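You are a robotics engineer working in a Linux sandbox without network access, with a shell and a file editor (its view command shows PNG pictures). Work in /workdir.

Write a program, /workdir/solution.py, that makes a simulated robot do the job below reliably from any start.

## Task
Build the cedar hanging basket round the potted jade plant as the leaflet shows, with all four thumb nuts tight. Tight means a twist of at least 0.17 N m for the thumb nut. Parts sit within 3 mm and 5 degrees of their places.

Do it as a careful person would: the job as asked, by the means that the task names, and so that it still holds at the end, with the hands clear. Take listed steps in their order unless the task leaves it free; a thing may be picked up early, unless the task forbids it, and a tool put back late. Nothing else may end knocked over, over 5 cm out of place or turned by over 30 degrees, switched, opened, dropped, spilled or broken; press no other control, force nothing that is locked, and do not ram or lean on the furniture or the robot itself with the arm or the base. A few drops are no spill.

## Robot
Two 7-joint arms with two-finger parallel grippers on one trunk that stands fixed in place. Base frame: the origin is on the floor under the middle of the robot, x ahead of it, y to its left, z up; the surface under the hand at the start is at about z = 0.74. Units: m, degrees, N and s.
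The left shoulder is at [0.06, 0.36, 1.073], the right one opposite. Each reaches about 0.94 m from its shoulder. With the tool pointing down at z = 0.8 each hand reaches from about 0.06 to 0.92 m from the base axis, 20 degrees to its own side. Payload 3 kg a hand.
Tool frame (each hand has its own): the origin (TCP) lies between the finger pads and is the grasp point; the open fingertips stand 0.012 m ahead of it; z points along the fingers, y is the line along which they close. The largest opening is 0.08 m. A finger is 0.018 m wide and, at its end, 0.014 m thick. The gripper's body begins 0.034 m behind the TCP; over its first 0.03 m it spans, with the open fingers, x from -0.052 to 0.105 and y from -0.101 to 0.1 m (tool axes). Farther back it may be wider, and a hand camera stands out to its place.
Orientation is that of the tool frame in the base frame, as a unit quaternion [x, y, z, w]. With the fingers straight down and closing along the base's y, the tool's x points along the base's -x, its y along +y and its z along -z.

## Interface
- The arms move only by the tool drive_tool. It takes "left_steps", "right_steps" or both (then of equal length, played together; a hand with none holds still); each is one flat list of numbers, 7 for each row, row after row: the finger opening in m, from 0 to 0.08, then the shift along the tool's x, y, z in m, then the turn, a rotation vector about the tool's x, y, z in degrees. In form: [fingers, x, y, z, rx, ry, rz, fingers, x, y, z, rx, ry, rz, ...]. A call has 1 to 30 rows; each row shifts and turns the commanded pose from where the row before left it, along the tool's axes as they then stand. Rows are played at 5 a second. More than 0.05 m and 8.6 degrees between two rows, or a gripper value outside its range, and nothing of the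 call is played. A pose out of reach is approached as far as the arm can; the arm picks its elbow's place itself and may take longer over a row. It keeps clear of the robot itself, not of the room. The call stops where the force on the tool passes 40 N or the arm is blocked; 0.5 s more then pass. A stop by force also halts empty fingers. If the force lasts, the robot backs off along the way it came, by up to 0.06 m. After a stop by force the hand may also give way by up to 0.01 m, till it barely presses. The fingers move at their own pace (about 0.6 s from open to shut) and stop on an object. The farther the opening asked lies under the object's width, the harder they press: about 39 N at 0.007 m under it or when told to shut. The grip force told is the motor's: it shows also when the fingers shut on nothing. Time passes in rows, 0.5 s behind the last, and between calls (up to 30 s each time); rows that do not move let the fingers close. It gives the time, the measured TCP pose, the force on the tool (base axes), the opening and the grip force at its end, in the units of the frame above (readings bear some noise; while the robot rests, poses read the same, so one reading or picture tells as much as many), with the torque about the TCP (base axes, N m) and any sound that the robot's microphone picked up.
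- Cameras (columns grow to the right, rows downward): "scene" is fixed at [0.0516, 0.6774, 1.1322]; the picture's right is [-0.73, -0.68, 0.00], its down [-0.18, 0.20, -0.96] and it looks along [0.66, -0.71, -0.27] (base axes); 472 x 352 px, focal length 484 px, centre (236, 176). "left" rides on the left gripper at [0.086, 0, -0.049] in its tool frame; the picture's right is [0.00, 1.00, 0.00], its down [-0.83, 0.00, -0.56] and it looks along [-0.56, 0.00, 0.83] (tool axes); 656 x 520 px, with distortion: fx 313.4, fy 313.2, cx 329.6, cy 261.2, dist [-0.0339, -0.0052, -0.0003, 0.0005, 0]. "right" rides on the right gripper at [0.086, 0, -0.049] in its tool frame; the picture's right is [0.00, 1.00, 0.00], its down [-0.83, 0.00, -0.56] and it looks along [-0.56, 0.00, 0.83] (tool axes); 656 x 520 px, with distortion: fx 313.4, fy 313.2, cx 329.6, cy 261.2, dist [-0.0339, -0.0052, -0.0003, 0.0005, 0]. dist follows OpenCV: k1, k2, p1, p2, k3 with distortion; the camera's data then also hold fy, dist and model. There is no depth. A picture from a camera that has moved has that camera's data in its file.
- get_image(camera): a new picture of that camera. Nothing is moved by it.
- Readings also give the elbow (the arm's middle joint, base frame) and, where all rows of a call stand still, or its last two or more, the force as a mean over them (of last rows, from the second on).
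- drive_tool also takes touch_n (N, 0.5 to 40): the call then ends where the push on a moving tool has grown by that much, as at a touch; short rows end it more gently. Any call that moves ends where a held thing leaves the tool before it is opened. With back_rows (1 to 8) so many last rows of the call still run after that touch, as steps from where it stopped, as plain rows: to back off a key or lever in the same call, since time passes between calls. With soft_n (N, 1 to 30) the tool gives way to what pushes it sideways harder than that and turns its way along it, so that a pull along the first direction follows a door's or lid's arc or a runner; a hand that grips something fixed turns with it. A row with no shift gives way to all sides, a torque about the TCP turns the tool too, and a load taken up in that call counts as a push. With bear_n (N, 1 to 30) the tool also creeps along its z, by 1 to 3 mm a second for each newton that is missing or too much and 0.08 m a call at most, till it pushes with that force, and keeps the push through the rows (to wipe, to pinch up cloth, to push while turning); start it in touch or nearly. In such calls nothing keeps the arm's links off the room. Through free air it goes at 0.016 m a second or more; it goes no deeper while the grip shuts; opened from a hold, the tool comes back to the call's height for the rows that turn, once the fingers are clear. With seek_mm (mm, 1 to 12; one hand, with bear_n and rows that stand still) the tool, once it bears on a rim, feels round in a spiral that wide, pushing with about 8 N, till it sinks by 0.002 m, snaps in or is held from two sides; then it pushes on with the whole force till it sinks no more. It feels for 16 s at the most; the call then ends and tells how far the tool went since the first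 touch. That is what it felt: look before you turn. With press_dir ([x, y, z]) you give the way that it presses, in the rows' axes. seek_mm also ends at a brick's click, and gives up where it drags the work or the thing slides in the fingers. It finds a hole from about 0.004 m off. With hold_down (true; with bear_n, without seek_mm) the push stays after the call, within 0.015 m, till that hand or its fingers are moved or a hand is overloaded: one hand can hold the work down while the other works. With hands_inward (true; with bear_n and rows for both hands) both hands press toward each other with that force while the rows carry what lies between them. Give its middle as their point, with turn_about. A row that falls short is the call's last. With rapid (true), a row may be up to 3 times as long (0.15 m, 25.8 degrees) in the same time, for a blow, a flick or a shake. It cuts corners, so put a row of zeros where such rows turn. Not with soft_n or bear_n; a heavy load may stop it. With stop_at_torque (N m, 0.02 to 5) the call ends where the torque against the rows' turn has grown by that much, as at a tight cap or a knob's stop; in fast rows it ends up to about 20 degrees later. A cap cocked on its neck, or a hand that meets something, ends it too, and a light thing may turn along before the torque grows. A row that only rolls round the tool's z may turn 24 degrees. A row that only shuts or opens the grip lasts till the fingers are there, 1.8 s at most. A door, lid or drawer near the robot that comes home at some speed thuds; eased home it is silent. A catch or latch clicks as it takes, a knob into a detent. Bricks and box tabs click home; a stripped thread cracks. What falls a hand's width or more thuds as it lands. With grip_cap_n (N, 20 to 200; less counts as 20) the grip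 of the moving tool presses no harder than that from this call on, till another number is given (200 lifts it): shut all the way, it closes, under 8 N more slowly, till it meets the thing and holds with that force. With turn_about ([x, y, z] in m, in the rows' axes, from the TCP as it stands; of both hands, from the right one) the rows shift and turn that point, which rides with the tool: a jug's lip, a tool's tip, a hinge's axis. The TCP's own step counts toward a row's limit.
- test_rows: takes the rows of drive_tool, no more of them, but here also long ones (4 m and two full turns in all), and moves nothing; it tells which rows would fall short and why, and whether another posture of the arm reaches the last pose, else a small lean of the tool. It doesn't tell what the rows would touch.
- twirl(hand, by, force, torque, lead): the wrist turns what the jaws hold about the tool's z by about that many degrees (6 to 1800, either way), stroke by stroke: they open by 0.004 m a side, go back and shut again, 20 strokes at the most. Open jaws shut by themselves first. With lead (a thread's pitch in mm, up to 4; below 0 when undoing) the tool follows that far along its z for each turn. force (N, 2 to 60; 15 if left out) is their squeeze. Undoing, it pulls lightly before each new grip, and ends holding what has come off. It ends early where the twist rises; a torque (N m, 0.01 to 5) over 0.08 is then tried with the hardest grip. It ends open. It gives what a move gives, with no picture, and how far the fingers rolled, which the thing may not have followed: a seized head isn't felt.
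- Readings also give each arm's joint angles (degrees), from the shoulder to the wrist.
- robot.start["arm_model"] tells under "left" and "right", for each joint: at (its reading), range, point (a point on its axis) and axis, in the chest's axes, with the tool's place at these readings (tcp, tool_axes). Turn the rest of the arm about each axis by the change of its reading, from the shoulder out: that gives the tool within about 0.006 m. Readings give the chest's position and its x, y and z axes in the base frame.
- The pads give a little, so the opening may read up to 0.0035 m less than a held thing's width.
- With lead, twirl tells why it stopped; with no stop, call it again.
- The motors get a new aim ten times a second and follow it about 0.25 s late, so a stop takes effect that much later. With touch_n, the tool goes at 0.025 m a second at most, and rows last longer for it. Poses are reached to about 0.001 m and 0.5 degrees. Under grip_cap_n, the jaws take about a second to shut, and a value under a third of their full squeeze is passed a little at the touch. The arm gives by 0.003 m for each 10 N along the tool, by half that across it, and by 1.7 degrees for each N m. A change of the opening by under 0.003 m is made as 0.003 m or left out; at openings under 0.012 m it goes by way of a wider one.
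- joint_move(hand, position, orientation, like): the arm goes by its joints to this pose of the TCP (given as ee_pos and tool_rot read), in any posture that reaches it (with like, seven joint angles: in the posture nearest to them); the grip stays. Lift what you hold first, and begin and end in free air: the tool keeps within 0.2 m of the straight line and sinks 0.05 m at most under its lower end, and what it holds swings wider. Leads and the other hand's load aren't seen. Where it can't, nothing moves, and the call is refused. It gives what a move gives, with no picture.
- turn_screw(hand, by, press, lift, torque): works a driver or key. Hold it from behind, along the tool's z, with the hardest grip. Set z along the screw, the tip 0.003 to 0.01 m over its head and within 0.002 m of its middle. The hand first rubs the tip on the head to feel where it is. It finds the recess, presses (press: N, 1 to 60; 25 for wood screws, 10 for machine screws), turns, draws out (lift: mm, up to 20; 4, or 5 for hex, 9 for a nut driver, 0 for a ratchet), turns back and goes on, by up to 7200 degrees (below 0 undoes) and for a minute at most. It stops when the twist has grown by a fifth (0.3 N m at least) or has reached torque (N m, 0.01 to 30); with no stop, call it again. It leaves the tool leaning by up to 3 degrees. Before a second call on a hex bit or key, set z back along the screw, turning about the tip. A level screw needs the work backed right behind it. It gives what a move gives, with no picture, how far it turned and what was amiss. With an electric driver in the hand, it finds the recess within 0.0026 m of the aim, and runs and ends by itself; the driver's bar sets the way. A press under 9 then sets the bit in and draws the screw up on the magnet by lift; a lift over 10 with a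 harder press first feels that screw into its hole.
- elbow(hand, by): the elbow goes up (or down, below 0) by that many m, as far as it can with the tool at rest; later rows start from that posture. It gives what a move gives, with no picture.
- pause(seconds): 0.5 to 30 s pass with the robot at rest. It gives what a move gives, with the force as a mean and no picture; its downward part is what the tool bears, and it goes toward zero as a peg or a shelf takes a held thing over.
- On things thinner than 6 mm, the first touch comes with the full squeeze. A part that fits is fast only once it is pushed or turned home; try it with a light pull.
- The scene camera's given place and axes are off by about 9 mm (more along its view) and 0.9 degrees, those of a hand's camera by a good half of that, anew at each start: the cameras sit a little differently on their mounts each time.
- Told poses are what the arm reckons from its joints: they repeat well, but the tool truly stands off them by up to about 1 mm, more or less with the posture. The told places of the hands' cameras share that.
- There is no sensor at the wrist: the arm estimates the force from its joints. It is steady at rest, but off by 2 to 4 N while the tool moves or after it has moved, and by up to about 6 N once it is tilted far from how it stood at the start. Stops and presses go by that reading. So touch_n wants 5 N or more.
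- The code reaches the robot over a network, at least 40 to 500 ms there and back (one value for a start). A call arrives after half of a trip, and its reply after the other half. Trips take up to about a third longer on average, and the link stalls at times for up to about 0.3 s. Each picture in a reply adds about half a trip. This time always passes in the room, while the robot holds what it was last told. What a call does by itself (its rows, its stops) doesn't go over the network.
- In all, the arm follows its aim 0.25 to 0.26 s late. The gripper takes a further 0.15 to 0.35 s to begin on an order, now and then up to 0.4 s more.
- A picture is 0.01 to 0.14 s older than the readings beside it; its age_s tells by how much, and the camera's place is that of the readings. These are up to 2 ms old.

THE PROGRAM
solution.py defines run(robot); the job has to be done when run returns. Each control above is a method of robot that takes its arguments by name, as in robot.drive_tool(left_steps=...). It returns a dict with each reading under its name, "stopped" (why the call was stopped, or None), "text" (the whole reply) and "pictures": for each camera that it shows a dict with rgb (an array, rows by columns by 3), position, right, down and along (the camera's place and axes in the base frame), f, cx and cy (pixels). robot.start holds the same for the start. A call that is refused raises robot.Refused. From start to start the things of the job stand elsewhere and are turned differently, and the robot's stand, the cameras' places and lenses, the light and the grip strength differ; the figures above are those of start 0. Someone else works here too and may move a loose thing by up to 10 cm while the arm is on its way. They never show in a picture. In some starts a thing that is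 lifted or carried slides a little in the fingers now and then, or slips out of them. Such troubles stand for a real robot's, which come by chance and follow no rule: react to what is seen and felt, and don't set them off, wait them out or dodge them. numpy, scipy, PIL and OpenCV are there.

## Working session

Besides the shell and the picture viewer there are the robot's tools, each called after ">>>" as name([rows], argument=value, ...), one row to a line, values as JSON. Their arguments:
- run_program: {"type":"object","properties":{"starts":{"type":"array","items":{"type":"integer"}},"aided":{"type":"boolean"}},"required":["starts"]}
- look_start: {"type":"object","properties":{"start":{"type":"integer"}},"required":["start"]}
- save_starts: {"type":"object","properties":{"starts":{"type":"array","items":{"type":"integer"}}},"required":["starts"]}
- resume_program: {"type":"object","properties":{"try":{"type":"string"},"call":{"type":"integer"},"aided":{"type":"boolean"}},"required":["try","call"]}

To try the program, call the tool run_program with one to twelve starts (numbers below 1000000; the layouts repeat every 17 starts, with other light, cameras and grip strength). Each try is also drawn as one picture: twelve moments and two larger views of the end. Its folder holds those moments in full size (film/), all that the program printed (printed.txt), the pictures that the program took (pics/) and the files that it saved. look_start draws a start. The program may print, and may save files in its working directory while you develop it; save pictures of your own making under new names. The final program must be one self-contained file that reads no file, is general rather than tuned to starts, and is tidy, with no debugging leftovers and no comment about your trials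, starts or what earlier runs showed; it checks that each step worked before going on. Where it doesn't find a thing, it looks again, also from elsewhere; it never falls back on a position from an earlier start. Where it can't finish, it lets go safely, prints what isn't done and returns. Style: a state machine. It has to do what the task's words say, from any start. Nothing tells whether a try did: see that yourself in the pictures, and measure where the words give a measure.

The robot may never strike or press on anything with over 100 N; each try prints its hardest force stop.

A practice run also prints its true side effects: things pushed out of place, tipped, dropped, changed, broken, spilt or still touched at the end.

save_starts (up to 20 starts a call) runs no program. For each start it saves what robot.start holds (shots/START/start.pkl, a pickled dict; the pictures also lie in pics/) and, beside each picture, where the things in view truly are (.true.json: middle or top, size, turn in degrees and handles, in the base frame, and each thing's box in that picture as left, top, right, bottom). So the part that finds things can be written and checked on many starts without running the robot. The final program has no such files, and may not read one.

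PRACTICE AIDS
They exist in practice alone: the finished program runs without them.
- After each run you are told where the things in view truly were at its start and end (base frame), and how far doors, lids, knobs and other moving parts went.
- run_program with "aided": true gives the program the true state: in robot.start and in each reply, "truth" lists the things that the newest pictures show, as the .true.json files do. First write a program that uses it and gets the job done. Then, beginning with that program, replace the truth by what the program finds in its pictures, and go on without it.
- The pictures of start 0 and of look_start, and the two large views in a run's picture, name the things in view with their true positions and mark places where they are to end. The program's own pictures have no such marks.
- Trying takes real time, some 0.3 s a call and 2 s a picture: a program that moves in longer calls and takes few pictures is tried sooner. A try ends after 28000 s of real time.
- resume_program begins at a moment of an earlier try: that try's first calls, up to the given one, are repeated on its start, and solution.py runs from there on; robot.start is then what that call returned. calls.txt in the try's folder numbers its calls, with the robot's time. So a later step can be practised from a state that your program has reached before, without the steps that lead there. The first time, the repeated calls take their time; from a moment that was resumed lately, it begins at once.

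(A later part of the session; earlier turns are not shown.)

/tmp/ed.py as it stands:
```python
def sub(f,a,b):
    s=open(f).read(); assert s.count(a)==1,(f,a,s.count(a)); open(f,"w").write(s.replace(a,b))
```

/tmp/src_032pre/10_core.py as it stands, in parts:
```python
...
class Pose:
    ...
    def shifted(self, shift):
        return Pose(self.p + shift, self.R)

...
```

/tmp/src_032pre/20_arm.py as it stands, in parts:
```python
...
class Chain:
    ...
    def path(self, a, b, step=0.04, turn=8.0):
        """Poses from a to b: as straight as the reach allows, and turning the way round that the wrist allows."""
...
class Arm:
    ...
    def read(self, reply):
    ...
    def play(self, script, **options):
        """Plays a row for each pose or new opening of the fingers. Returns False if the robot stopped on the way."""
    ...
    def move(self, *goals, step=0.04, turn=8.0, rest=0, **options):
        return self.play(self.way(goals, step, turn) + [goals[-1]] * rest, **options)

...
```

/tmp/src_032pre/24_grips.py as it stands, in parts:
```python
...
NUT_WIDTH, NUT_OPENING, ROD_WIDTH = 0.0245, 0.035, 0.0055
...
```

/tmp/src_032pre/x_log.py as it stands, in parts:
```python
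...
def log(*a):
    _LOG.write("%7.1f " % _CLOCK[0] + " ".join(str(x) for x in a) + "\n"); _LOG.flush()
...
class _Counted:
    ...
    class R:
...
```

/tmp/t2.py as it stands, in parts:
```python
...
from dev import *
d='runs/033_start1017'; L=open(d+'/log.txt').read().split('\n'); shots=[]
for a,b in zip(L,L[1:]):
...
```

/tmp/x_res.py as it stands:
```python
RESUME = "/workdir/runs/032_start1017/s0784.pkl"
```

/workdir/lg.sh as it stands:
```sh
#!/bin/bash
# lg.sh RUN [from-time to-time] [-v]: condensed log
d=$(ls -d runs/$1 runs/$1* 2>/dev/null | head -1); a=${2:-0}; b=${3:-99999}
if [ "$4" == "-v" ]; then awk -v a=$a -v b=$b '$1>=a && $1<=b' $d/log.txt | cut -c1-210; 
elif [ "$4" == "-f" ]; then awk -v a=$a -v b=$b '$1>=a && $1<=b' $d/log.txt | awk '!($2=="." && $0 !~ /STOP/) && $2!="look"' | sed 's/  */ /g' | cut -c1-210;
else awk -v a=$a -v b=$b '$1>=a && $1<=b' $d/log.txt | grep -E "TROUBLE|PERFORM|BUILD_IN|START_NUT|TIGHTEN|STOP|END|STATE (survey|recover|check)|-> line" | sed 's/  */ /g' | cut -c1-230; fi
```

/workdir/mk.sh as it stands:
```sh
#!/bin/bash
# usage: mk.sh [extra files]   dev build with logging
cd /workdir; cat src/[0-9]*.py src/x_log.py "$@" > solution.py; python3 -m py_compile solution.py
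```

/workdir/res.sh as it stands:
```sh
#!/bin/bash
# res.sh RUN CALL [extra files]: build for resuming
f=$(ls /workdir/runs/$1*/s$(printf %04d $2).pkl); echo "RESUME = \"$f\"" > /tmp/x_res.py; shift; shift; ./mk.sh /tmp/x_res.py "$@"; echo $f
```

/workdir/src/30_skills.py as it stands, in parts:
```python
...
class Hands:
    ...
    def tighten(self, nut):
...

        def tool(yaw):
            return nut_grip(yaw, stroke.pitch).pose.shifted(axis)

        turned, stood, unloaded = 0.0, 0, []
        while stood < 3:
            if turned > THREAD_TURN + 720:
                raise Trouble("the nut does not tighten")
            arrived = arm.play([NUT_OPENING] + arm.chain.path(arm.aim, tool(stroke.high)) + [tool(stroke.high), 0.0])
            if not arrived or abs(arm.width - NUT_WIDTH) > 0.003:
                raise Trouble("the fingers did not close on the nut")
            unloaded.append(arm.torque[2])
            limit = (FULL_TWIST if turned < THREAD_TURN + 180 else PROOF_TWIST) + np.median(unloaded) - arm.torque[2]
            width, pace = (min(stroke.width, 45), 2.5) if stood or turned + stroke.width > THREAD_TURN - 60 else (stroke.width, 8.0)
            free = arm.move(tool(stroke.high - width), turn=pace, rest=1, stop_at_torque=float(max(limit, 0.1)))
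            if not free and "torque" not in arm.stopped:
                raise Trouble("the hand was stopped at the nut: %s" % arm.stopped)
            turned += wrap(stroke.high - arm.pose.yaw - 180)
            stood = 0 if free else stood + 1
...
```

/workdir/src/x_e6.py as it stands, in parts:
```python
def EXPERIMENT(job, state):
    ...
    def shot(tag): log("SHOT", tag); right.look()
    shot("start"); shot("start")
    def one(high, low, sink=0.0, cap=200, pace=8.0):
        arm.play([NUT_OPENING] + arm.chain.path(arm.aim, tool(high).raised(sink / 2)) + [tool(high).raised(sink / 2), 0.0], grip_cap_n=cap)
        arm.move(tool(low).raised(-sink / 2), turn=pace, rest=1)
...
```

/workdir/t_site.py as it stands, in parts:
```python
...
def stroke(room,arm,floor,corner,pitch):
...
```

```bash
cd /workdir; sed -i 's/033_start1017/034_start1017/' /tmp/t2.py; python3 /tmp/t2.py;  ./lg.sh 034_start1017 1550 2000 -v | grep " l \[" | awk '{printf "%s z%s F%s\n",$1,$0,""}' | sed 's/  */ /g' | python3 -c "
import sys,re
for l in sys.stdin:
    m=re.search(r'(\d+) l \[(.*?)\] yaw (\S+) tilt (\S+) F \[(.*?)\]',l); print(m[1],m[2].split()[2],m[3],m[5].split()[2],end=' | ')
"
```

```text
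 start             plant-basket [0. 0.]    soil -0.00  0.00 | n1 -0.00  0.00 | n2 -0.00  0.00 | rod -0.00  0.00 | rail -0.00  0.00 | sheet -0.00  0.00 |
 start             plant-basket [ 0.05 -0.06]    soil -0.06 -0.08 | n1 -0.02 -0.00 | n2 -0.06 -0.02 | rod -0.18 -0.02 | rail -0.17  0.00 | sheet -0.07  0.00 |
 lift              plant-basket [ 0.36 -0.31]    soil  0.36 -1.00 | n1  0.20 -0.63 | n2 -0.03 -0.48 | rod  0.02 -0.90 | rail  0.37 -0.61 | sheet -0.10  0.19 |
 lift              plant-basket [ 0.43 -0.41]    soil  0.34 -1.08 | n1  0.23 -0.62 | n2 -0.17 -0.43 | rod -0.01 -0.90 | rail  0.32 -0.61 | sheet -0.10  0.15 |
 push              plant-basket [ 0.35 -0.78]    soil -0.61 -0.58 | n1 -0.87  0.05 | n2 -0.87  0.26 | rod -1.05  0.13 | rail -0.94  0.08 | sheet -0.09  0.21 |
 push              plant-basket [ 0.21 -0.73]    soil -0.71 -0.58 | n1 -0.86  0.06 | n2 -0.84  0.28 | rod -0.99  0.00 | rail -0.97  0.07 | sheet -0.11  0.12 |
 cap               plant-basket [ 0.71 -1.38]    soil  0.24 -1.55 | n1 -0.38 -0.28 | n2 -0.40 -0.07 | rod -0.55 -0.29 | rail -0.25 -0.30 | sheet -0.12  0.17 |
 cap               plant-basket [ 0.67 -1.23]    soil  0.19 -1.50 | n1 -0.41 -0.29 | n2 -0.41 -0.15 | rod -0.55 -0.39 | rail -0.24 -0.21 | sheet -0.15  0.12 |
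 base              plant-basket [ 0.59 -1.68]    soil -0.03 -1.63 | n1 -0.81 -0.26 | n2 -0.40 -0.16 | rod -0.85  0.25 | rail -0.93  0.01 | sheet -0.12  0.16 |
 base              plant-basket [ 0.6  -1.79]    soil -0.09 -1.65 | n1 -0.87 -0.28 | n2 -0.49 -0.04 | rod -0.88  0.32 | rail -0.89 -0.01 | sheet -0.13  0.15 |
 push              plant-basket [ 1.09 -2.36]    soil  0.21 -2.57 | n1 -0.84 -0.28 | n2 -0.74 -0.07 | rod -1.02 -0.35 | rail -0.83 -0.25 | sheet -0.08  0.16 |
 push              plant-basket [ 1.12 -2.34]    soil  0.25 -2.52 | n1 -0.86 -0.27 | n2 -0.75 -0.09 | rod -0.99 -0.26 | rail -0.90 -0.32 | sheet -0.08  0.19 |
 back              plant-basket [ 1.32 -2.47]    soil  1.38 -2.58 | n1 -0.10 -0.40 | n2  0.30 -0.22 | rod -0.18 -0.00 | rail  0.23 -0.19 | sheet -0.14  0.19 |
 back              plant-basket [ 1.42 -2.48]    soil  1.48 -2.56 | n1 -0.10 -0.41 | n2  0.35 -0.23 | rod -0.23  0.06 | rail  0.10 -0.23 | sheet -0.11  0.15 |
 push              plant-basket [ 1.58 -3.23]    soil  0.77 -3.51 | n1 -0.57 -0.15 | n2 -0.79  0.08 | rod -0.82 -0.65 | rail -0.35 -0.24 | sheet -0.11  0.20 |
 push              plant-basket [ 1.57 -2.92]    soil  0.74 -3.26 | n1 -0.59 -0.12 | n2 -0.81  0.02 | rod -0.86 -0.71 | rail -0.45 -0.20 | sheet -0.10  0.16 |
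 base              plant-basket [ 1.36 -3.43]    soil  0.88 -3.41 | n1 -0.45  0.02 | n2 -0.55  0.20 | rod -0.42 -0.15 | rail -0.25 -0.11 | sheet -0.08  0.18 |
 base              plant-basket [ 1.31 -3.34]    soil  0.83 -3.39 | n1 -0.38  0.02 | n2 -0.48  0.09 | rod -0.50 -0.19 | rail -0.20 -0.09 | sheet -0.08  0.20 |
 back              plant-basket [ 1.52 -2.96]    soil  1.54 -2.99 | n1  0.02 -0.24 | n2  0.16 -0.09 | rod -0.12  0.03 | rail -0.14 -0.11 | sheet -0.16  0.16 |
 back              plant-basket [ 1.54 -2.96]    soil  1.54 -3.01 | n1  0.04 -0.22 | n2  0.15 -0.13 | rod -0.16  0.03 | rail -0.20 -0.18 | sheet -0.12  0.12 |
 lift              plant-basket [ 1.43 -2.97]    soil  0.41 -2.08 | n1 -1.42  0.24 | n2 -0.34  0.26 | rod -1.71  1.52 | rail -1.69  0.54 | sheet -0.08  0.19 |
 lift              plant-basket [ 1.46 -2.97]    soil  0.42 -2.16 | n1 -1.41  0.21 | n2 -0.37  0.17 | rod -1.70  1.44 | rail -1.73  0.56 | sheet -0.07  0.19 |
796 0.8509 2.3 -0.8 | 797 0.8508 -97.7 -0.4 | 798 0.8512 2.5 0. | 799 0.8509 -97.8 -0.8 | 800 0.8517 2.3 -0.5 | 801 0.8514 -97.8 1. | 802 0.8516 2.5 0.3 | 803 0.8513 -97.7 1.1 | 804 0.8524 -97.7 1. | 807 0.8527 2.2 -0.9 | 808 0.8524 -97.7 3. | 809 0.8524 2.4 -0.6 | 810 0.8524 -97.8 2.6 | 811 0.8524 2.4 0.4 | 812 0.8522 -97.8 1.6 | 813 0.8527 2.3 -0.7 | 814 0.8526 -97.6 2.5 | 815 0.8513 -97.7 1.1 | 818 0.8517 2.5 -1.3 | 819 0.8514 -97.4 0.4 | 820 0.8535 2.5 1.7 | 821 0.8531 -97.9 3.8 | 822 0.8523 2.7 -0.1 | 823 0.8522 -97.6 0.4 | 824 0.8522 2.5 -0.1 | 825 0.852 -97.7 -0.2 | 826 0.852 -97.7 -0.2 | 829 0.8525 2.3 0.2 | 830 0.8522 -97.8 0. | 831 0.8525 2.5 -0.3 | 832 0.8523 -97.8 1.3 | 833 0.8522 2.5 -0.1 | 834 0.852 -97.4 1. | 835 0.852 2.4 -0.5 | 836 0.8517 -97.8 0.1 | 837 0.8517 -97.8 -0.6 | 840 0.8528 2.4 -1.5 | 841 0.8526 -97.9 5.3 |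 842 0.8528 2.6 -0.5 | 843 0.8526 -97.8 3.4 | 844 0.8529 2.2 -0.4 | 845 0.8527 -97.8 2.4 | 846 0.8528 2.4 -1.3 | 847 0.8523 -97.8 2.4 | 848 0.8523 -97.6 0.1 | 851 0.8523 -97.6 0.2 | 852 0.8528 2.4 1.3 | 853 0.8527 -97.6 -0.4 | 854 0.8531 2.6 0.1 | 855 0.8523 -97.2 -0.4 | 856 0.8527 2.4 0.1 | 857 0.8524 -97.4 0.9 | 858 0.8524 2.8 1. | 859 0.8526 -97.5 0. | 860 0.8528 2.6 0.6 | 861 0.8526 -97.6 -0.8 | 862 0.8529 2.3 0.1 | 863 0.8523 -97.4 0.3 | 864 0.8525 2.4 1.4 | 865 0.8528 -97.4 0.2 | 866 0.853 2.8 0.4 | 867 0.8516 2.3 -1.3 | 870 0.8534 2.3 -0.9 | 871 0.8531 -97.6 1.5 | 872 0.853 2.4 0.5 | 873 0.8526 -97.9 3.2 | 874 0.8525 2.5 -0.5 | 875 0.8523 -97.8 3.2 | 876 0.8529 2.6 -0.8 | 877 0.8527 -97.7 2.2 | 878 0.8527 -97.8 -0.1 | 881 0.8526 2.5 -1.6 | 882 0.8522 -97.8 0.2 | 883 0.8522 2.5 0. | 884 0.8519 -97.5 -0.3 | 885 0.8518 2.4 -1.3 | 886 0.8517 -97.7 0.5 | 887 0.8525 2.5 -0.3 | 888 0.8523 -97.9 -0.9 | 889 0.8516 -97.6 -0.9 | 892 0.8521 -97.6 -0.2 | 893 0.8526 2.6 0.3 | 894 0.8522 -97.4 -0.1 | 895 0.8526 2.5 0.9 | 896 0.8524 -97.8 0.5 | 897 0.8528 2.5 1.1 | 898 0.8523 -97.5 -0.4 | 899 0.8524 2.4 0.1 | 900 0.8515 2.4 -0.7 | 903 0.8515 2.4 -0.5 | 904 0.8514 -97.6 -3.2 | 905 0.8517 2.3 -0.3 | 906 0.8514 -97.8 -0.3 | 907 0.8519 2.6 -0.2 | 908 0.8516 -97.3 -0.5 | 909 0.8525 2.7 1.2 | 910 0.8524 -97.4 2.2 | 911 0.8522 -97.4 0.3 | 914 0.8523 -97.4 0.4 | 
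```

```bash
cd /workdir; python3 - <<'E'
s=open('src/x_e6.py').read()
s=s[:s.index('    def one(')]+'''    def one(high, low, pre=[], dy=0.0):
        top = tool(high).shifted(dy * tool(high).R[:, 1])
        arm.play([NUT_OPENING] + arm.chain.path(arm.aim, top) + [top] + pre + [0.0])
        arm.move(tool(low), turn=8.0, rest=1)
    def some(tag, n, back=False, dy=0.0, flip=1, **k):
        for i in range(n): one(*((stroke.low, stroke.high) if back else (stroke.high, stroke.low)), dy=dy * flip ** i, **k)
        arm.play([NUT_OPENING]); shot(tag); shot(tag)
    some("two 25.5", 6, pre=[0.0255]); some("two 24", 6, pre=[0.024]); some("dither", 6, dy=0.001, flip=-1)
    some("back two", 12, back=True, pre=[0.0245])
    some("dy +1", 5, dy=0.001); some("dy -1", 5, dy=-0.001); some("base", 4)
'''
open('src/x_e6.py','w').write(s)
E
./res.sh 032_start1017 784 src/x_e6.py
```

```text
/workdir/runs/032_start1017/s0784.pkl
```

>>> resume_program(try="032_start1017", call=784, aided=true)

```text
start 1017: the program ran to its end; ended at 1922 s after 120 calls; force stops 0; side effects: none; picture: runs/035_start1017/film.png
truly, at the start (base frame, m): basket floor middle [0.737, -0.086, 0.793], turned -88.0 degrees; cedar slat middle [0.42, 0.218, 0.75], turned -137.0 degrees; cedar slat middle [0.598, 0.002, 0.75], turned 91.0 degrees; cedar slat middle [0.681, 0.156, 0.75], turned -88.0 degrees; cedar slat middle [0.726, 0.22, 0.75], turned -89.0 degrees; cedar slat middle [0.779, 0.144, 0.75], turned -95.0 degrees; cedar slat middle [0.848, 0.142, 0.75], turned -87.0 degrees; potted jade plant middle [0.491, -0.201, 0.818], turned 76.0 degrees; basket hanger middle [0.768, -0.384, 0.862], turned -128.0 degrees; thumb nut middle [0.538, -0.062, 0.748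], turned -152.0 degrees; thumb nut middle [0.502, -0.003, 0.748], turned 31.0 degrees; thumb nut middle [0.461, 0.059, 0.748], turned -81.0 degrees; thumb nut middle [0.454, 0.003, 0.748], turned 167.0 degrees; young elephant ear middle [0.59, 0.511, 0.872], turned 0.0 degrees
truly, at the end (base frame, m): basket floor middle [0.548, -0.101, 0.793], turned -93.0 degrees; cedar slat middle [0.628, -0.104, 0.782], turned -93.0 degrees; cedar slat middle [0.468, -0.096, 0.782], turned 87.0 degrees; cedar slat middle [0.551, -0.021, 0.802], turned -3.0 degrees; cedar slat middle [0.544, -0.18, 0.802], turned 177.0 degrees; cedar slat middle [0.468, -0.097, 0.822], turned -93.0 degrees; cedar slat middle [0.628, -0.104, 0.822], turned -93.0 degrees; potted jade plant middle [0.549, -0.102, 0.83], turned 89.0 degrees; basket hanger middle [0.548, -0.101, 0.954], turned -93.0 degrees; thumb nut middle [0.623, -0.185, 0.843], turned 134.0 degrees; thumb nut middle [0.632, -0.025, 0.843], turned 103.0 degrees; thumb nut middle [0.472, -0.017, 0.843], turned 116.0 degrees; thumb nut middle [0.39, 0.0, 0.748], turned 166.0 degrees
```

```bash
cd /workdir; sed -i 's/034_start1017/035_start1017/' /tmp/t2.py; python3 /tmp/t2.py;  ./lg.sh 035_start1017 1550 2000 -v | grep " l \[" | sed 's/  */ /g' | python3 -c "
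import sys,re
last=0
for l in sys.stdin:
    m=re.search(r'(\S+) \. (\d+) l \[(.*?)\] yaw (\S+) tilt (\S+) F \[(.*?)\]',l)
    if abs(float(m[4]))<20: print(m[2],'dt%.1f'%(float(m[1])-last),m[3].split()[1],m[6].split()[1],end=' | ')
    last=float(m[1])
"
```

```text
 start             plant-basket [0. 0.]    soil -0.00  0.00 | n1 -0.00  0.00 | n2 -0.00  0.00 | rod -0.00  0.00 | rail -0.00  0.00 | sheet -0.00  0.00 |
 start             plant-basket [0.13 0.11]    soil  0.09  0.10 | n1  0.02  0.02 | n2  0.04  0.04 | rod -0.12 -0.05 | rail  0.08 -0.08 | sheet -0.00 -0.00 |
 two 25.5          plant-basket [ 0.07 -0.18]    soil -0.23  0.15 | n1 -0.34  0.21 | n2 -0.33  0.34 | rod -0.28  0.33 | rail -0.09  0.21 | sheet  0.07  0.04 |
 two 25.5          plant-basket [ 0.03 -0.15]    soil -0.26  0.16 | n1 -0.29  0.20 | n2 -0.29  0.32 | rod -0.30  0.30 | rail -0.13  0.22 | sheet  0.07  0.05 |
 two 24            plant-basket [0.11 0.14]    soil -0.40  0.29 | n1 -0.29  0.09 | n2 -0.67  0.54 | rod -0.35 -0.25 | rail -0.14 -0.23 | sheet  0.58 -0.17 |
 two 24            plant-basket [0.05 0.04]    soil -0.47  0.16 | n1 -0.26  0.03 | n2 -0.71  0.48 | rod -0.33 -0.24 | rail -0.09 -0.25 | sheet  0.59 -0.16 |
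 dither            plant-basket [ 0.61 -1.6 ]    soil  0.34 -0.89 | n1 -0.55  0.27 | n2  0.08  0.55 | rod -0.63  0.86 | rail -0.31  0.17 | sheet  0.56 -0.18 |
 dither            plant-basket [ 0.6  -1.63]    soil  0.33 -0.90 | n1 -0.54  0.26 | n2  0.07  0.61 | rod -0.61  0.85 | rail -0.39  0.25 | sheet  0.56 -0.14 |
 back two          plant-basket [ 0.55 -1.83]    soil  0.57 -1.23 | n1 -0.19  0.14 | n2  0.29  0.46 | rod -0.24  0.74 | rail  0.12  0.14 | sheet  0.53 -0.25 |
 back two          plant-basket [ 0.46 -1.94]    soil  0.61 -1.26 | n1 -0.17  0.14 | n2  0.32  0.51 | rod -0.02  0.85 | rail  0.11  0.09 | sheet  0.54 -0.26 |
 dy +1             plant-basket [ 0.77 -1.88]    soil  0.63 -1.72 | n1 -0.56 -0.45 | n2  0.30 -0.07 | rod -0.59  0.39 | rail -0.45 -0.35 | sheet  0.55 -0.19 |
 dy +1             plant-basket [ 0.9  -1.84]    soil  0.80 -1.72 | n1 -0.56 -0.46 | n2  0.32 -0.08 | rod -0.53  0.31 | rail -0.47 -0.27 | sheet  0.55 -0.18 |
 dy -1             plant-basket [ 1.45 -3.34]    soil  1.44 -3.70 | n1 -0.07 -0.63 | n2  0.04 -0.29 | rod -0.07 -0.44 | rail -0.21 -0.88 | sheet  0.62 -0.18 |
 dy -1             plant-basket [ 1.37 -3.45]    soil  1.34 -3.80 | n1 -0.14 -0.69 | n2 -0.01 -0.27 | rod -0.04 -0.42 | rail -0.24 -0.96 | sheet  0.63 -0.15 |
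 base              plant-basket [ 1.1  -3.01]    soil  0.89 -3.02 | n1 -0.56 -0.58 | n2  0.24 -0.22 | rod -0.66  0.21 | rail -0.39 -0.56 | sheet  0.63 -0.13 |
 base              plant-basket [ 1.07 -3.12]    soil  0.90 -3.13 | n1 -0.57 -0.52 | n2  0.25 -0.25 | rod -0.60  0.21 | rail -0.49 -0.44 | sheet  0.58 -0.17 |
796 dt1555.1 -0.0174 -0.8 | 798 dt5.0 -0.0177 1.7 | 800 dt4.9 -0.0176 1.2 | 802 dt5.5 -0.0171 0.9 | 804 dt5.0 -0.0169 4.4 | 806 dt5.1 -0.0172 1.6 | 811 dt5.0 -0.0172 2.2 | 813 dt5.0 -0.0174 -0.1 | 815 dt5.1 -0.0173 1.1 | 817 dt4.8 -0.0174 1.2 | 819 dt4.9 -0.0174 0.3 | 821 dt4.9 -0.0172 1.4 | 826 dt4.8 -0.0172 0.4 | 828 dt4.6 -0.018 1.8 | 830 dt4.9 -0.017 0.1 | 832 dt4.8 -0.0184 1.4 | 834 dt5.6 -0.017 -1. | 836 dt5.5 -0.018 2.4 | 842 dt3.3 -0.0167 4.1 | 844 dt3.3 -0.0165 1.8 | 846 dt3.4 -0.017 2.7 | 848 dt3.4 -0.0167 1.6 | 850 dt3.4 -0.0167 3.3 | 852 dt3.3 -0.017 1.7 | 854 dt3.4 -0.0172 1. | 856 dt3.4 -0.0165 3.1 | 858 dt3.3 -0.0171 2.4 | 860 dt3.3 -0.0167 2.2 | 862 dt3.4 -0.0166 2. | 864 dt3.4 -0.0165 3.5 | 865 dt0.9 -0.0173 1. | 868 dt2.0 -0.0166 0.6 | 870 dt5.6 -0.0162 0.1 | 872 dt4.9 -0.0164 1.1 | 874 dt5.5 -0.0165 1.4 | 876 dt5.3 -0.0166 -0.2 | 881 dt4.5 -0.0178 3. | 883 dt4.8 -0.0177 1.6 | 885 dt4.6 -0.0187 0.8 | 887 dt4.7 -0.0179 1.2 | 889 dt4.8 -0.0184 0.3 | 894 dt4.8 -0.0177 1.6 | 896 dt4.9 -0.0175 1. | 898 dt4.6 -0.017 3.5 | 900 dt5.0 -0.0172 3. | 
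```

```bash
cd /workdir; python3 - <<'E'
s=open('src/x_e6.py').read()
s=s[:s.index('    some("two 25.5"')]+'''    some("dy-1 25.5", 5, dy=-0.001, pre=[0.0255]); some("dy-1 24", 5, dy=-0.001, pre=[0.024]); some("dy-1 29 25.5", 5, dy=-0.001, pre=[0.029, 0.0255])
    some("dy-1 26.5", 4, dy=-0.001, pre=[0.0265])
    some("back two", 8, back=True, pre=[0.0255])
    some("dy+1.5 25.5", 4, dy=0.0015, pre=[0.0255]); some("dy-1 plain", 4, dy=-0.001)
'''
open('src/x_e6.py','w').write(s)
E
./res.sh 032_start1017 784 src/x_e6.py
```

```text
/workdir/runs/032_start1017/s0784.pkl
```

>>> resume_program(try="032_start1017", call=784, aided=true)

```text
start 1017: the program ran to its end; ended at 1849 s after 102 calls; force stops 0; side effects: none; picture: runs/036_start1017/film.png
truly, at the start (base frame, m): basket floor middle [0.737, -0.086, 0.793], turned -88.0 degrees; cedar slat middle [0.42, 0.218, 0.75], turned -137.0 degrees; cedar slat middle [0.598, 0.002, 0.75], turned 91.0 degrees; cedar slat middle [0.681, 0.156, 0.75], turned -88.0 degrees; cedar slat middle [0.726, 0.22, 0.75], turned -89.0 degrees; cedar slat middle [0.779, 0.144, 0.75], turned -95.0 degrees; cedar slat middle [0.848, 0.142, 0.75], turned -87.0 degrees; potted jade plant middle [0.491, -0.201, 0.818], turned 76.0 degrees; basket hanger middle [0.768, -0.384, 0.862], turned -128.0 degrees; thumb nut middle [0.538, -0.062, 0.748], turned -152.0 degrees; thumb nut middle [0.502, -0.003, 0.748], turned 31.0 degrees; thumb nut middle [0.461, 0.059, 0.748], turned -81.0 degrees; thumb nut middle [0.454, 0.003, 0.748], turned 167.0 degrees; young elephant ear middle [0.59, 0.511, 0.872], turned 0.0 degrees
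truly, at the end (base frame, m): basket floor middle [0.547, -0.101, 0.793], turned -93.0 degrees; cedar slat middle [0.627, -0.104, 0.782], turned -93.0 degrees; cedar slat middle [0.468, -0.096, 0.782], turned 87.0 degrees; cedar slat middle [0.551, -0.021, 0.802], turned -3.0 degrees; cedar slat middle [0.544, -0.18, 0.802], turned 177.0 degrees; cedar slat middle [0.468, -0.096, 0.822], turned -93.0 degrees; cedar slat middle [0.627, -0.104, 0.822], turned -93.0 degrees; potted jade plant middle [0.548, -0.101, 0.83], turned 87.0 degrees; basket hanger middle [0.548, -0.102, 0.954], turned -93.0 degrees; thumb nut middle [0.623, -0.185, 0.843], turned 134.0 degrees; thumb nut middle [0.631, -0.025, 0.843], turned 103.0 degrees; thumb nut middle [0.471, -0.017, 0.844], turned -144.0 degrees; thumb nut middle [0.39, 0.0, 0.748], turned 166.0 degrees
```

```bash
cd /workdir; sed -i 's/035_start1017/036_start1017/' /tmp/t2.py; python3 /tmp/t2.py | cut -c1-60
```

```text
 start             plant-basket [0. 0.]    soil -0.00  0.00 
 start             plant-basket [0.   0.13]    soil -0.00  0
 dy-1 25.5         plant-basket [0.03 0.42]    soil  0.10  0
 dy-1 25.5         plant-basket [-0.1   0.39]    soil -0.02 
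 dy-1 24           plant-basket [0.29 0.47]    soil  0.63 -0
 dy-1 24           plant-basket [0.33 0.56]    soil  0.64 -0
 dy-1 29 25.5      plant-basket [0.47 0.59]    soil  0.20  0
 dy-1 29 25.5      plant-basket [0.46 0.54]    soil  0.18  0
 dy-1 26.5         plant-basket [ 0.39 -0.13]    soil  0.20 
 dy-1 26.5         plant-basket [ 0.25 -0.03]    soil  0.06 
 back two          plant-basket [ 0.43 -0.06]    soil  0.35 
 back two          plant-basket [ 0.37 -0.11]    soil  0.31 
 dy+1.5 25.5       plant-basket [0.7  0.31]    soil -0.06  0
 dy+1.5 25.5       plant-basket [0.69 0.39]    soil -0.08  0
 dy-1 plain        plant-basket [ 1.06 -1.38]    soil  0.44 
 dy-1 plain        plant-basket [ 1.1  -1.42]    soil  0.45 
```

```bash
cd /workdir; python3 - <<'E'
import sys; sys.path.insert(0,'/tmp')
from ed import sub
sub('src/30_skills.py', """            arrived = arm.play([NUT_OPENING] + arm.chain.path(arm.aim, tool(stroke.high)) + [tool(stroke.high), 0.0])
            if not arrived or abs(arm.width - NUT_WIDTH) > 0.003:
""", """            back = [NUT_OPENING] + arm.chain.path(arm.aim, tool(stroke.high)) + [tool(stroke.high)]
            arrived = arm.play(back + [NUT_WIDTH, 0.0])       # shutting at one go would jolt the plant out of its place
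            if not arrived or abs(arm.width - NUT_WIDTH) > 0.003:
""")
E
./lg.sh 032_start1017 1408 1449 -v | sed 's/  */ /g' | cut -c1-170; grep -h "line_up" runs/03[12]*/log.txt | wc -l; grep -h -c "went since" runs/03[12]*/log.txt
```

```text
 1408.5 . 716 r [ 0.5397 -0.5002 1.1388] yaw 0.2 tilt 0.3 F [-0.2 -2.2 -0.7] Tz -0.25 w 0.0354 g0 q [ -7 -11 -8 121 -2 70 -15] el -0.01 
 1408.5 STATE nuts call 716
 1408.5 START_NUT left BUILD nut [0.4619 0.0593 0.7479] yaw -0 -> [ 0.471 -0.0184 0.8429] yaw 35 open 0.035
 1409.7 . 717 l [ 0.6301 -0.0182 0.9119] yaw -96.9 tilt 25.8 F [-0.1 -0.4 0.6] Tz -0.06 w 0.0353 g0 q [ 28 30 2 103 35 42 -93] el 0.00 
 1412.1 . 718 l [0.4614 0.0593 0.8165] yaw -79.9 tilt 13.9 F [-0.1 0.5 -0.9] Tz -0.12 w 0.0353 g0 q [ 37 19 3 140 40 13 -79] el 0.00 
 1412.1 look 201 left
 1412.1 fit nut [201] 0.99/81 by [-0. 0.2 0. ] [ 0. 0. -0.] ERR [ 0.8 0.6 -0.1] yaw 81.0 tilt 0.0/0
 1412.1 fit nut [201] 0.99/81 by [ 0.1 -0.3 -0.3] [ 0. 0. -0.] ERR [ 0.9 0.3 -0.4] yaw 81.0 tilt 0.0/0
 1412.1 fit nut [201] 0.99/81 by [ 0. -0.1 -0.1] [ 0. 0. -0.] ERR [ 0.9 0.2 -0.5] yaw 81.0 tilt 0.0/0
 1416.4 . 720 l [0.4625 0.0591 0.7568] yaw -79.9 tilt 13.9 F [-0.2 0.6 0.7] Tz -0.06 w 0.0353 g0 q [ 32 30 9 136 48 6 -88] el 0.02 
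 1416.4 look 202 left
 1416.4 fit nut [202] 1.00/71 by [0.1 0.1 0.3] [0. 0. 0.] ERR [ 1. 0.4 -0.2] yaw 81.0 tilt 0.0/0
 1416.4 fit nut [201, 202] 0.99/152 by [-0.1 0.2 0. ] [ 0. 0. -0.] ERR [ 0.9 0.5 -0.2] yaw 81.0 tilt 0.0/0
 1417.9 . 722 l [0.4625 0.0591 0.7567] yaw -79.9 tilt 13.9 F [0. 0.7 0.5] Tz -0.06 w 0.0245 g20 q [ 32 30 9 136 48 6 -88] el 0.02 
 1420.1 . 723 l [0.4625 0.0591 0.777 ] yaw -79.9 tilt 13.9 F [-0.6 1.4 -0.6] Tz -0.14 w 0.0245 g21 q [ 34 26 7 137 46 8 -86] el 0.02 
 1420.1 look 203 left
 1420.1 fit nut held 0.79/38 by [-0.1 -0. 0.2] [0.4 0. 0. ] ERR [ 1.4 -0.4 0.2] yaw 81.1 tilt 0.4/0
 1420.1 fit nut held 0.78/36 by [-0.1 0.2 8.3] [-0.5 -0.1 -0. ] ERR [ 1.3 -0.2 0.3] yaw 81.1 tilt 0.6/0
 1420.1 fit nut held 0.00/56 by [0. 0. 0.] [0. 0. 0.] ERR [ 1.4 -0.4 -16. ] yaw 81.1 tilt 0.1/0
 1420.1 LINE_UP 
 1422.4 . 725 l [0.4718 0.0505 0.8435] yaw -59.5 tilt 14.2 F [ 0. 0.6 -0.1] Tz -0.10 w 0.0245 g21 q [ 49 17 -8 141 36 11 -52] el -0.02 
 1424.0 . 726 l [0.4786 0.045 0.8783] yaw -45.3 tilt 14.7 F [-0.9 1.4 -0.8] Tz -0.18 w 0.0245 g21 q [ 60 13 -20 141 25 13 -28] el -0.03 
 1424.0 look 204 left
 1424.0 fit nut held 1.00/36 by [ 0.3 -0.3 -0.1] [-0.6 -0.7 0. ] ERR [ 1.6 -0. -0.6] yaw 80.7 tilt 1.2/1
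 1424.0 fit nut held 1.00/36 by [ 0.1 -0.1 8. ] [-0.9 -0.9 -0. ] ERR [ 1.4 0.2 -0.5] yaw 80.7 tilt 1.6/1
 1424.0 fit nut held 0.08/71 by [-0.4 0.5 -2.6] [ 1.3 1.2 -0. ] ERR [ 0.9 0.7 -19.1] yaw 80.6 tilt 1.5/1
 1424.0 fit floor [204] 0.66/201 by [-0.3 -0.3 0.2] [0. 0. 0.2] ERR [ 1.4 -0.1 0.5] yaw -0.1 tilt 0.0/0
 1424.0 fit floor [204] 0.90/51 by [-0.1 -1.1 -0.5] [ 0. 0. -0.3] ERR [ 1.3 -1.2 0.1] yaw -0.3 tilt 0.0/0
 1426.7 . 728 l [ 0.4715 -0.0199 0.8685] yaw -45.1 tilt 13.6 F [-0.6 -0.6 -1.3] Tz 0.04 w 0.0245 g21 q [ 66 19 -21 134 24 16 -20] el -0.04 
 1426.7 look 205 left
 1426.7 fit nut held 0.92/36 by [-0.3 0.3 0.1] [0.3 0.2 0. ] ERR [ 1. -0.5 -0.3] yaw 80.9 tilt 0.4/1
 1426.7 fit nut held 0.92/36 by [-0.5 0.5 8.2] [ 0. -0. -0.] ERR [ 0.8 -0.3 -0.2] yaw 80.9 tilt 0.1/1
 1426.7 fit nut held 0.09/70 by [-0.3 0.3 -4.1] [ 0.9 0.9 -0. ] ERR [ 1. -0.5 -20.5] yaw 80.9 tilt 1.2/1
 1426.7 fit floor [205] 0.65/207 by [-0.3 1.2 0.7] [0. 0. 0.3] ERR [1.1 0. 0.7] yaw -0.0 tilt 0.0/0
 1426.7 fit floor [204, 205] 0.94/101 by [ 0.2 -1.3 -0.5] [ 0. 0. -0.4] ERR [ 1.3 -1.3 0.2] yaw -0.4 tilt 0.0/0
 1426.7 -> line_up [-0.14 -0.13 0. ]
 1429.0 . 730 l [ 0.471 -0.0201 0.8625] yaw -45.1 tilt 13.4 F [-0.7 -0.7 -1.3] Tz -0.04 w 0.0245 g21 q [ 65 20 -20 134 24 16 -21] el -0.04 STOP stopped in row 7 (left han
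 1446.3 . 731 l [ 0.4753 -0.0172 0.8526] yaw -45.2 tilt 13.3 F [-2.1 1.2 5.2] Tz -0.18 w 0.0245 g21 q [ 61 21 -16 133 24 15 -21] el -0.04 {'the left tool went since the f
 1446.3 look 206 left
 1446.3 fit nut held 0.95/37 by [-0.5 0.6 4.8] [-0.6 -0.8 0. ] ERR [ 1.3 -0.2 -0.4] yaw 84.8 tilt 0.5/0
 1446.3 fit nut held 0.00/35 by [ 0.6 -0.5 3.3] [-2.6 -2.7 0. ] ERR [ 2.4 -1.3 -9.9] yaw 84.8 tilt 3.3/0
 1446.3 fit nut held 0.23/31 by [ 0.6 -0.5 1.7] [-1.4 -1.4 0. ] ERR [ 2.3 -1.3 -19.5] yaw 84.8 tilt 1.5/0
 1448.3 . 733 l [ 0.4754 -0.018 0.8711] yaw -45.1 tilt 13.3 F [ 0.7 0.5 -1.2] Tz -0.23 w 0.0356 g0 q [ 63 18 -18 134 21 17 -19] el -0.04 
120
0
0
1
1
0
1
3
3
1
1
```

```bash
cd /workdir; grep -H -B1 "went since" runs/03[12]*/log.txt | sed 's/  */ /g' | python3 -c "
import sys,re
for l in sys.stdin:
    m=re.search(r'(start\d+)/log.txt[-:] ?(\S+) \. (\d+) (\w) \[(.*?)\] yaw (\S+) tilt (\S+) F \[(.*?)\].* g(\d+)',l)
    if m: print(*m.groups(), l[l.index('touch')+7:].strip() if 'went since' in l else 'STOP' in l)
"; grep -h "START_NUT" runs/03[12]*/log.txt | wc -l
```

```text
start1015 1051.7 464 l  0.4594 -0.0494 0.8628 -51.5 13.9 0.7 1. 1.6 36 True
start1015 1069.3 465 l  0.4593 -0.0524 0.8561 -52.5 14.4 2.4 3.4 8.9 36 [0.0008, -0.0032, -0.0006]}
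start1016 1629.0 720 r  0.4453 -0.1539 0.864  41.9 14.1 -0.8 -0.2 0.1 22 True
start1016 1646.6 721 r  0.4442 -0.1519 0.8557 41.2 14.0 -9.7 0.3 11.  22 [-0.0005, 0.0022, -0.0024]}
start1019 1772.2 875 l 0.4766 0.027 0.8639 -51.3 13.6 0. 0.9 0.1 37 True
start1019 1776.8 876 l 0.4764 0.0304 0.8577 -51.2 13.6 -0.8 0. 1.1 36 [-0.0003, 0.0031, -0.0061], 'stopped in row 2 (left hand)': 'it sank and bears again, or is held from two sides; the commanded pose is now the measured one'}
start1004 668.3 404 r  0.6256 -0.2273 0.8648 127.9 26.8  0.6 -0.6 0.5 33 True
start1004 673.5 405 r  0.6228 -0.2245 0.8585 127.9 26.7  1.4 -0.8 0.  33 [-0.0029, 0.0028, -0.0061], 'stopped in row 2 (right hand)': 'it sank and bears again, or is held from two sides; the commanded pose is now the measured one'}
start1004 933.5 514 l  0.6364 -0.0646 0.8638 -124.6 20.5 1.8 1.4 2.1 33 True
start1004 937.6 515 l  0.6325 -0.0647 0.8577 -124.4 20.5 3.1 0.6 1.5 33 [-0.0037, -0.0002, -0.0062], 'stopped in row 2 (left hand)': 'it sank and bears again, or is held from two sides; the commanded pose is now the measured one'}
start1004 1196.2 618 l  0.4733 -0.0518 0.8637 -49.8 14.1  1.3 1. -0.8 33 True
start1004 1213.6 619 l  0.4769 -0.0504 0.8576 -50.9 14.1 -2.9 7.3 10.6 33 [0.0037, 0.0013, -0.0009]}
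start1017 1151.7 627 l  0.6284 -0.0227 0.8633 -130.3 23.1 0.7 0.7 0.9 21 True
start1017 1156.6 628 l  0.6296 -0.0188 0.8564 -130.3 23.2  1.1 0.4 -0.6 21 [0.0011, 0.0042, -0.0066], 'stopped in row 2 (left hand)': 'it sank and bears again, or is held from two sides; the commanded pose is now the measured one'}
start1017 1429.0 730 l  0.471 -0.0201 0.8625 -45.1 13.4 -0.7 -0.7 -1.3 21 True
start1017 1446.3 731 l  0.4753 -0.0172 0.8526 -45.2 13.3 -2.1 1.2 5.2 21 [0.0043, 0.0022, -0.0049]}
start1017 1824.9 892 r  0.4646 -0.1772 0.8636 42.0 14.3 -1. -2.7 1.4 21 True
start1017 1842.7 893 r  0.4627 -0.1732 0.8557 42.6 14.8 2.3 1.8 5.  21 [-0.0013, 0.0035, -0.002]}
start1019 1298.5 675 l 0.4793 0.0298 0.8636 -51.1 13.8 -0.1 0.5 -0.7 37 True
start1019 1303.0 676 l 0.4781 0.0325 0.8573 -51.1 14.0 -0.1 0.7 -0.2 37 [-0.0011, 0.0027, -0.0063], 'stopped in row 2 (left hand)': 'it sank and bears again, or is held from two sides; the commanded pose is now the measured one'}
start36 1386.4 658 r  0.4832 -0.2151 0.8637 42.8 14.3 -0.6 -3.1 -1.1 30 True
start36 1403.8 659 r  0.4848 -0.2113 0.8575 41.8 14.2 -5.7 -1.3 7.3 30 [0.0019, 0.0034, -0.0008]}
41
```

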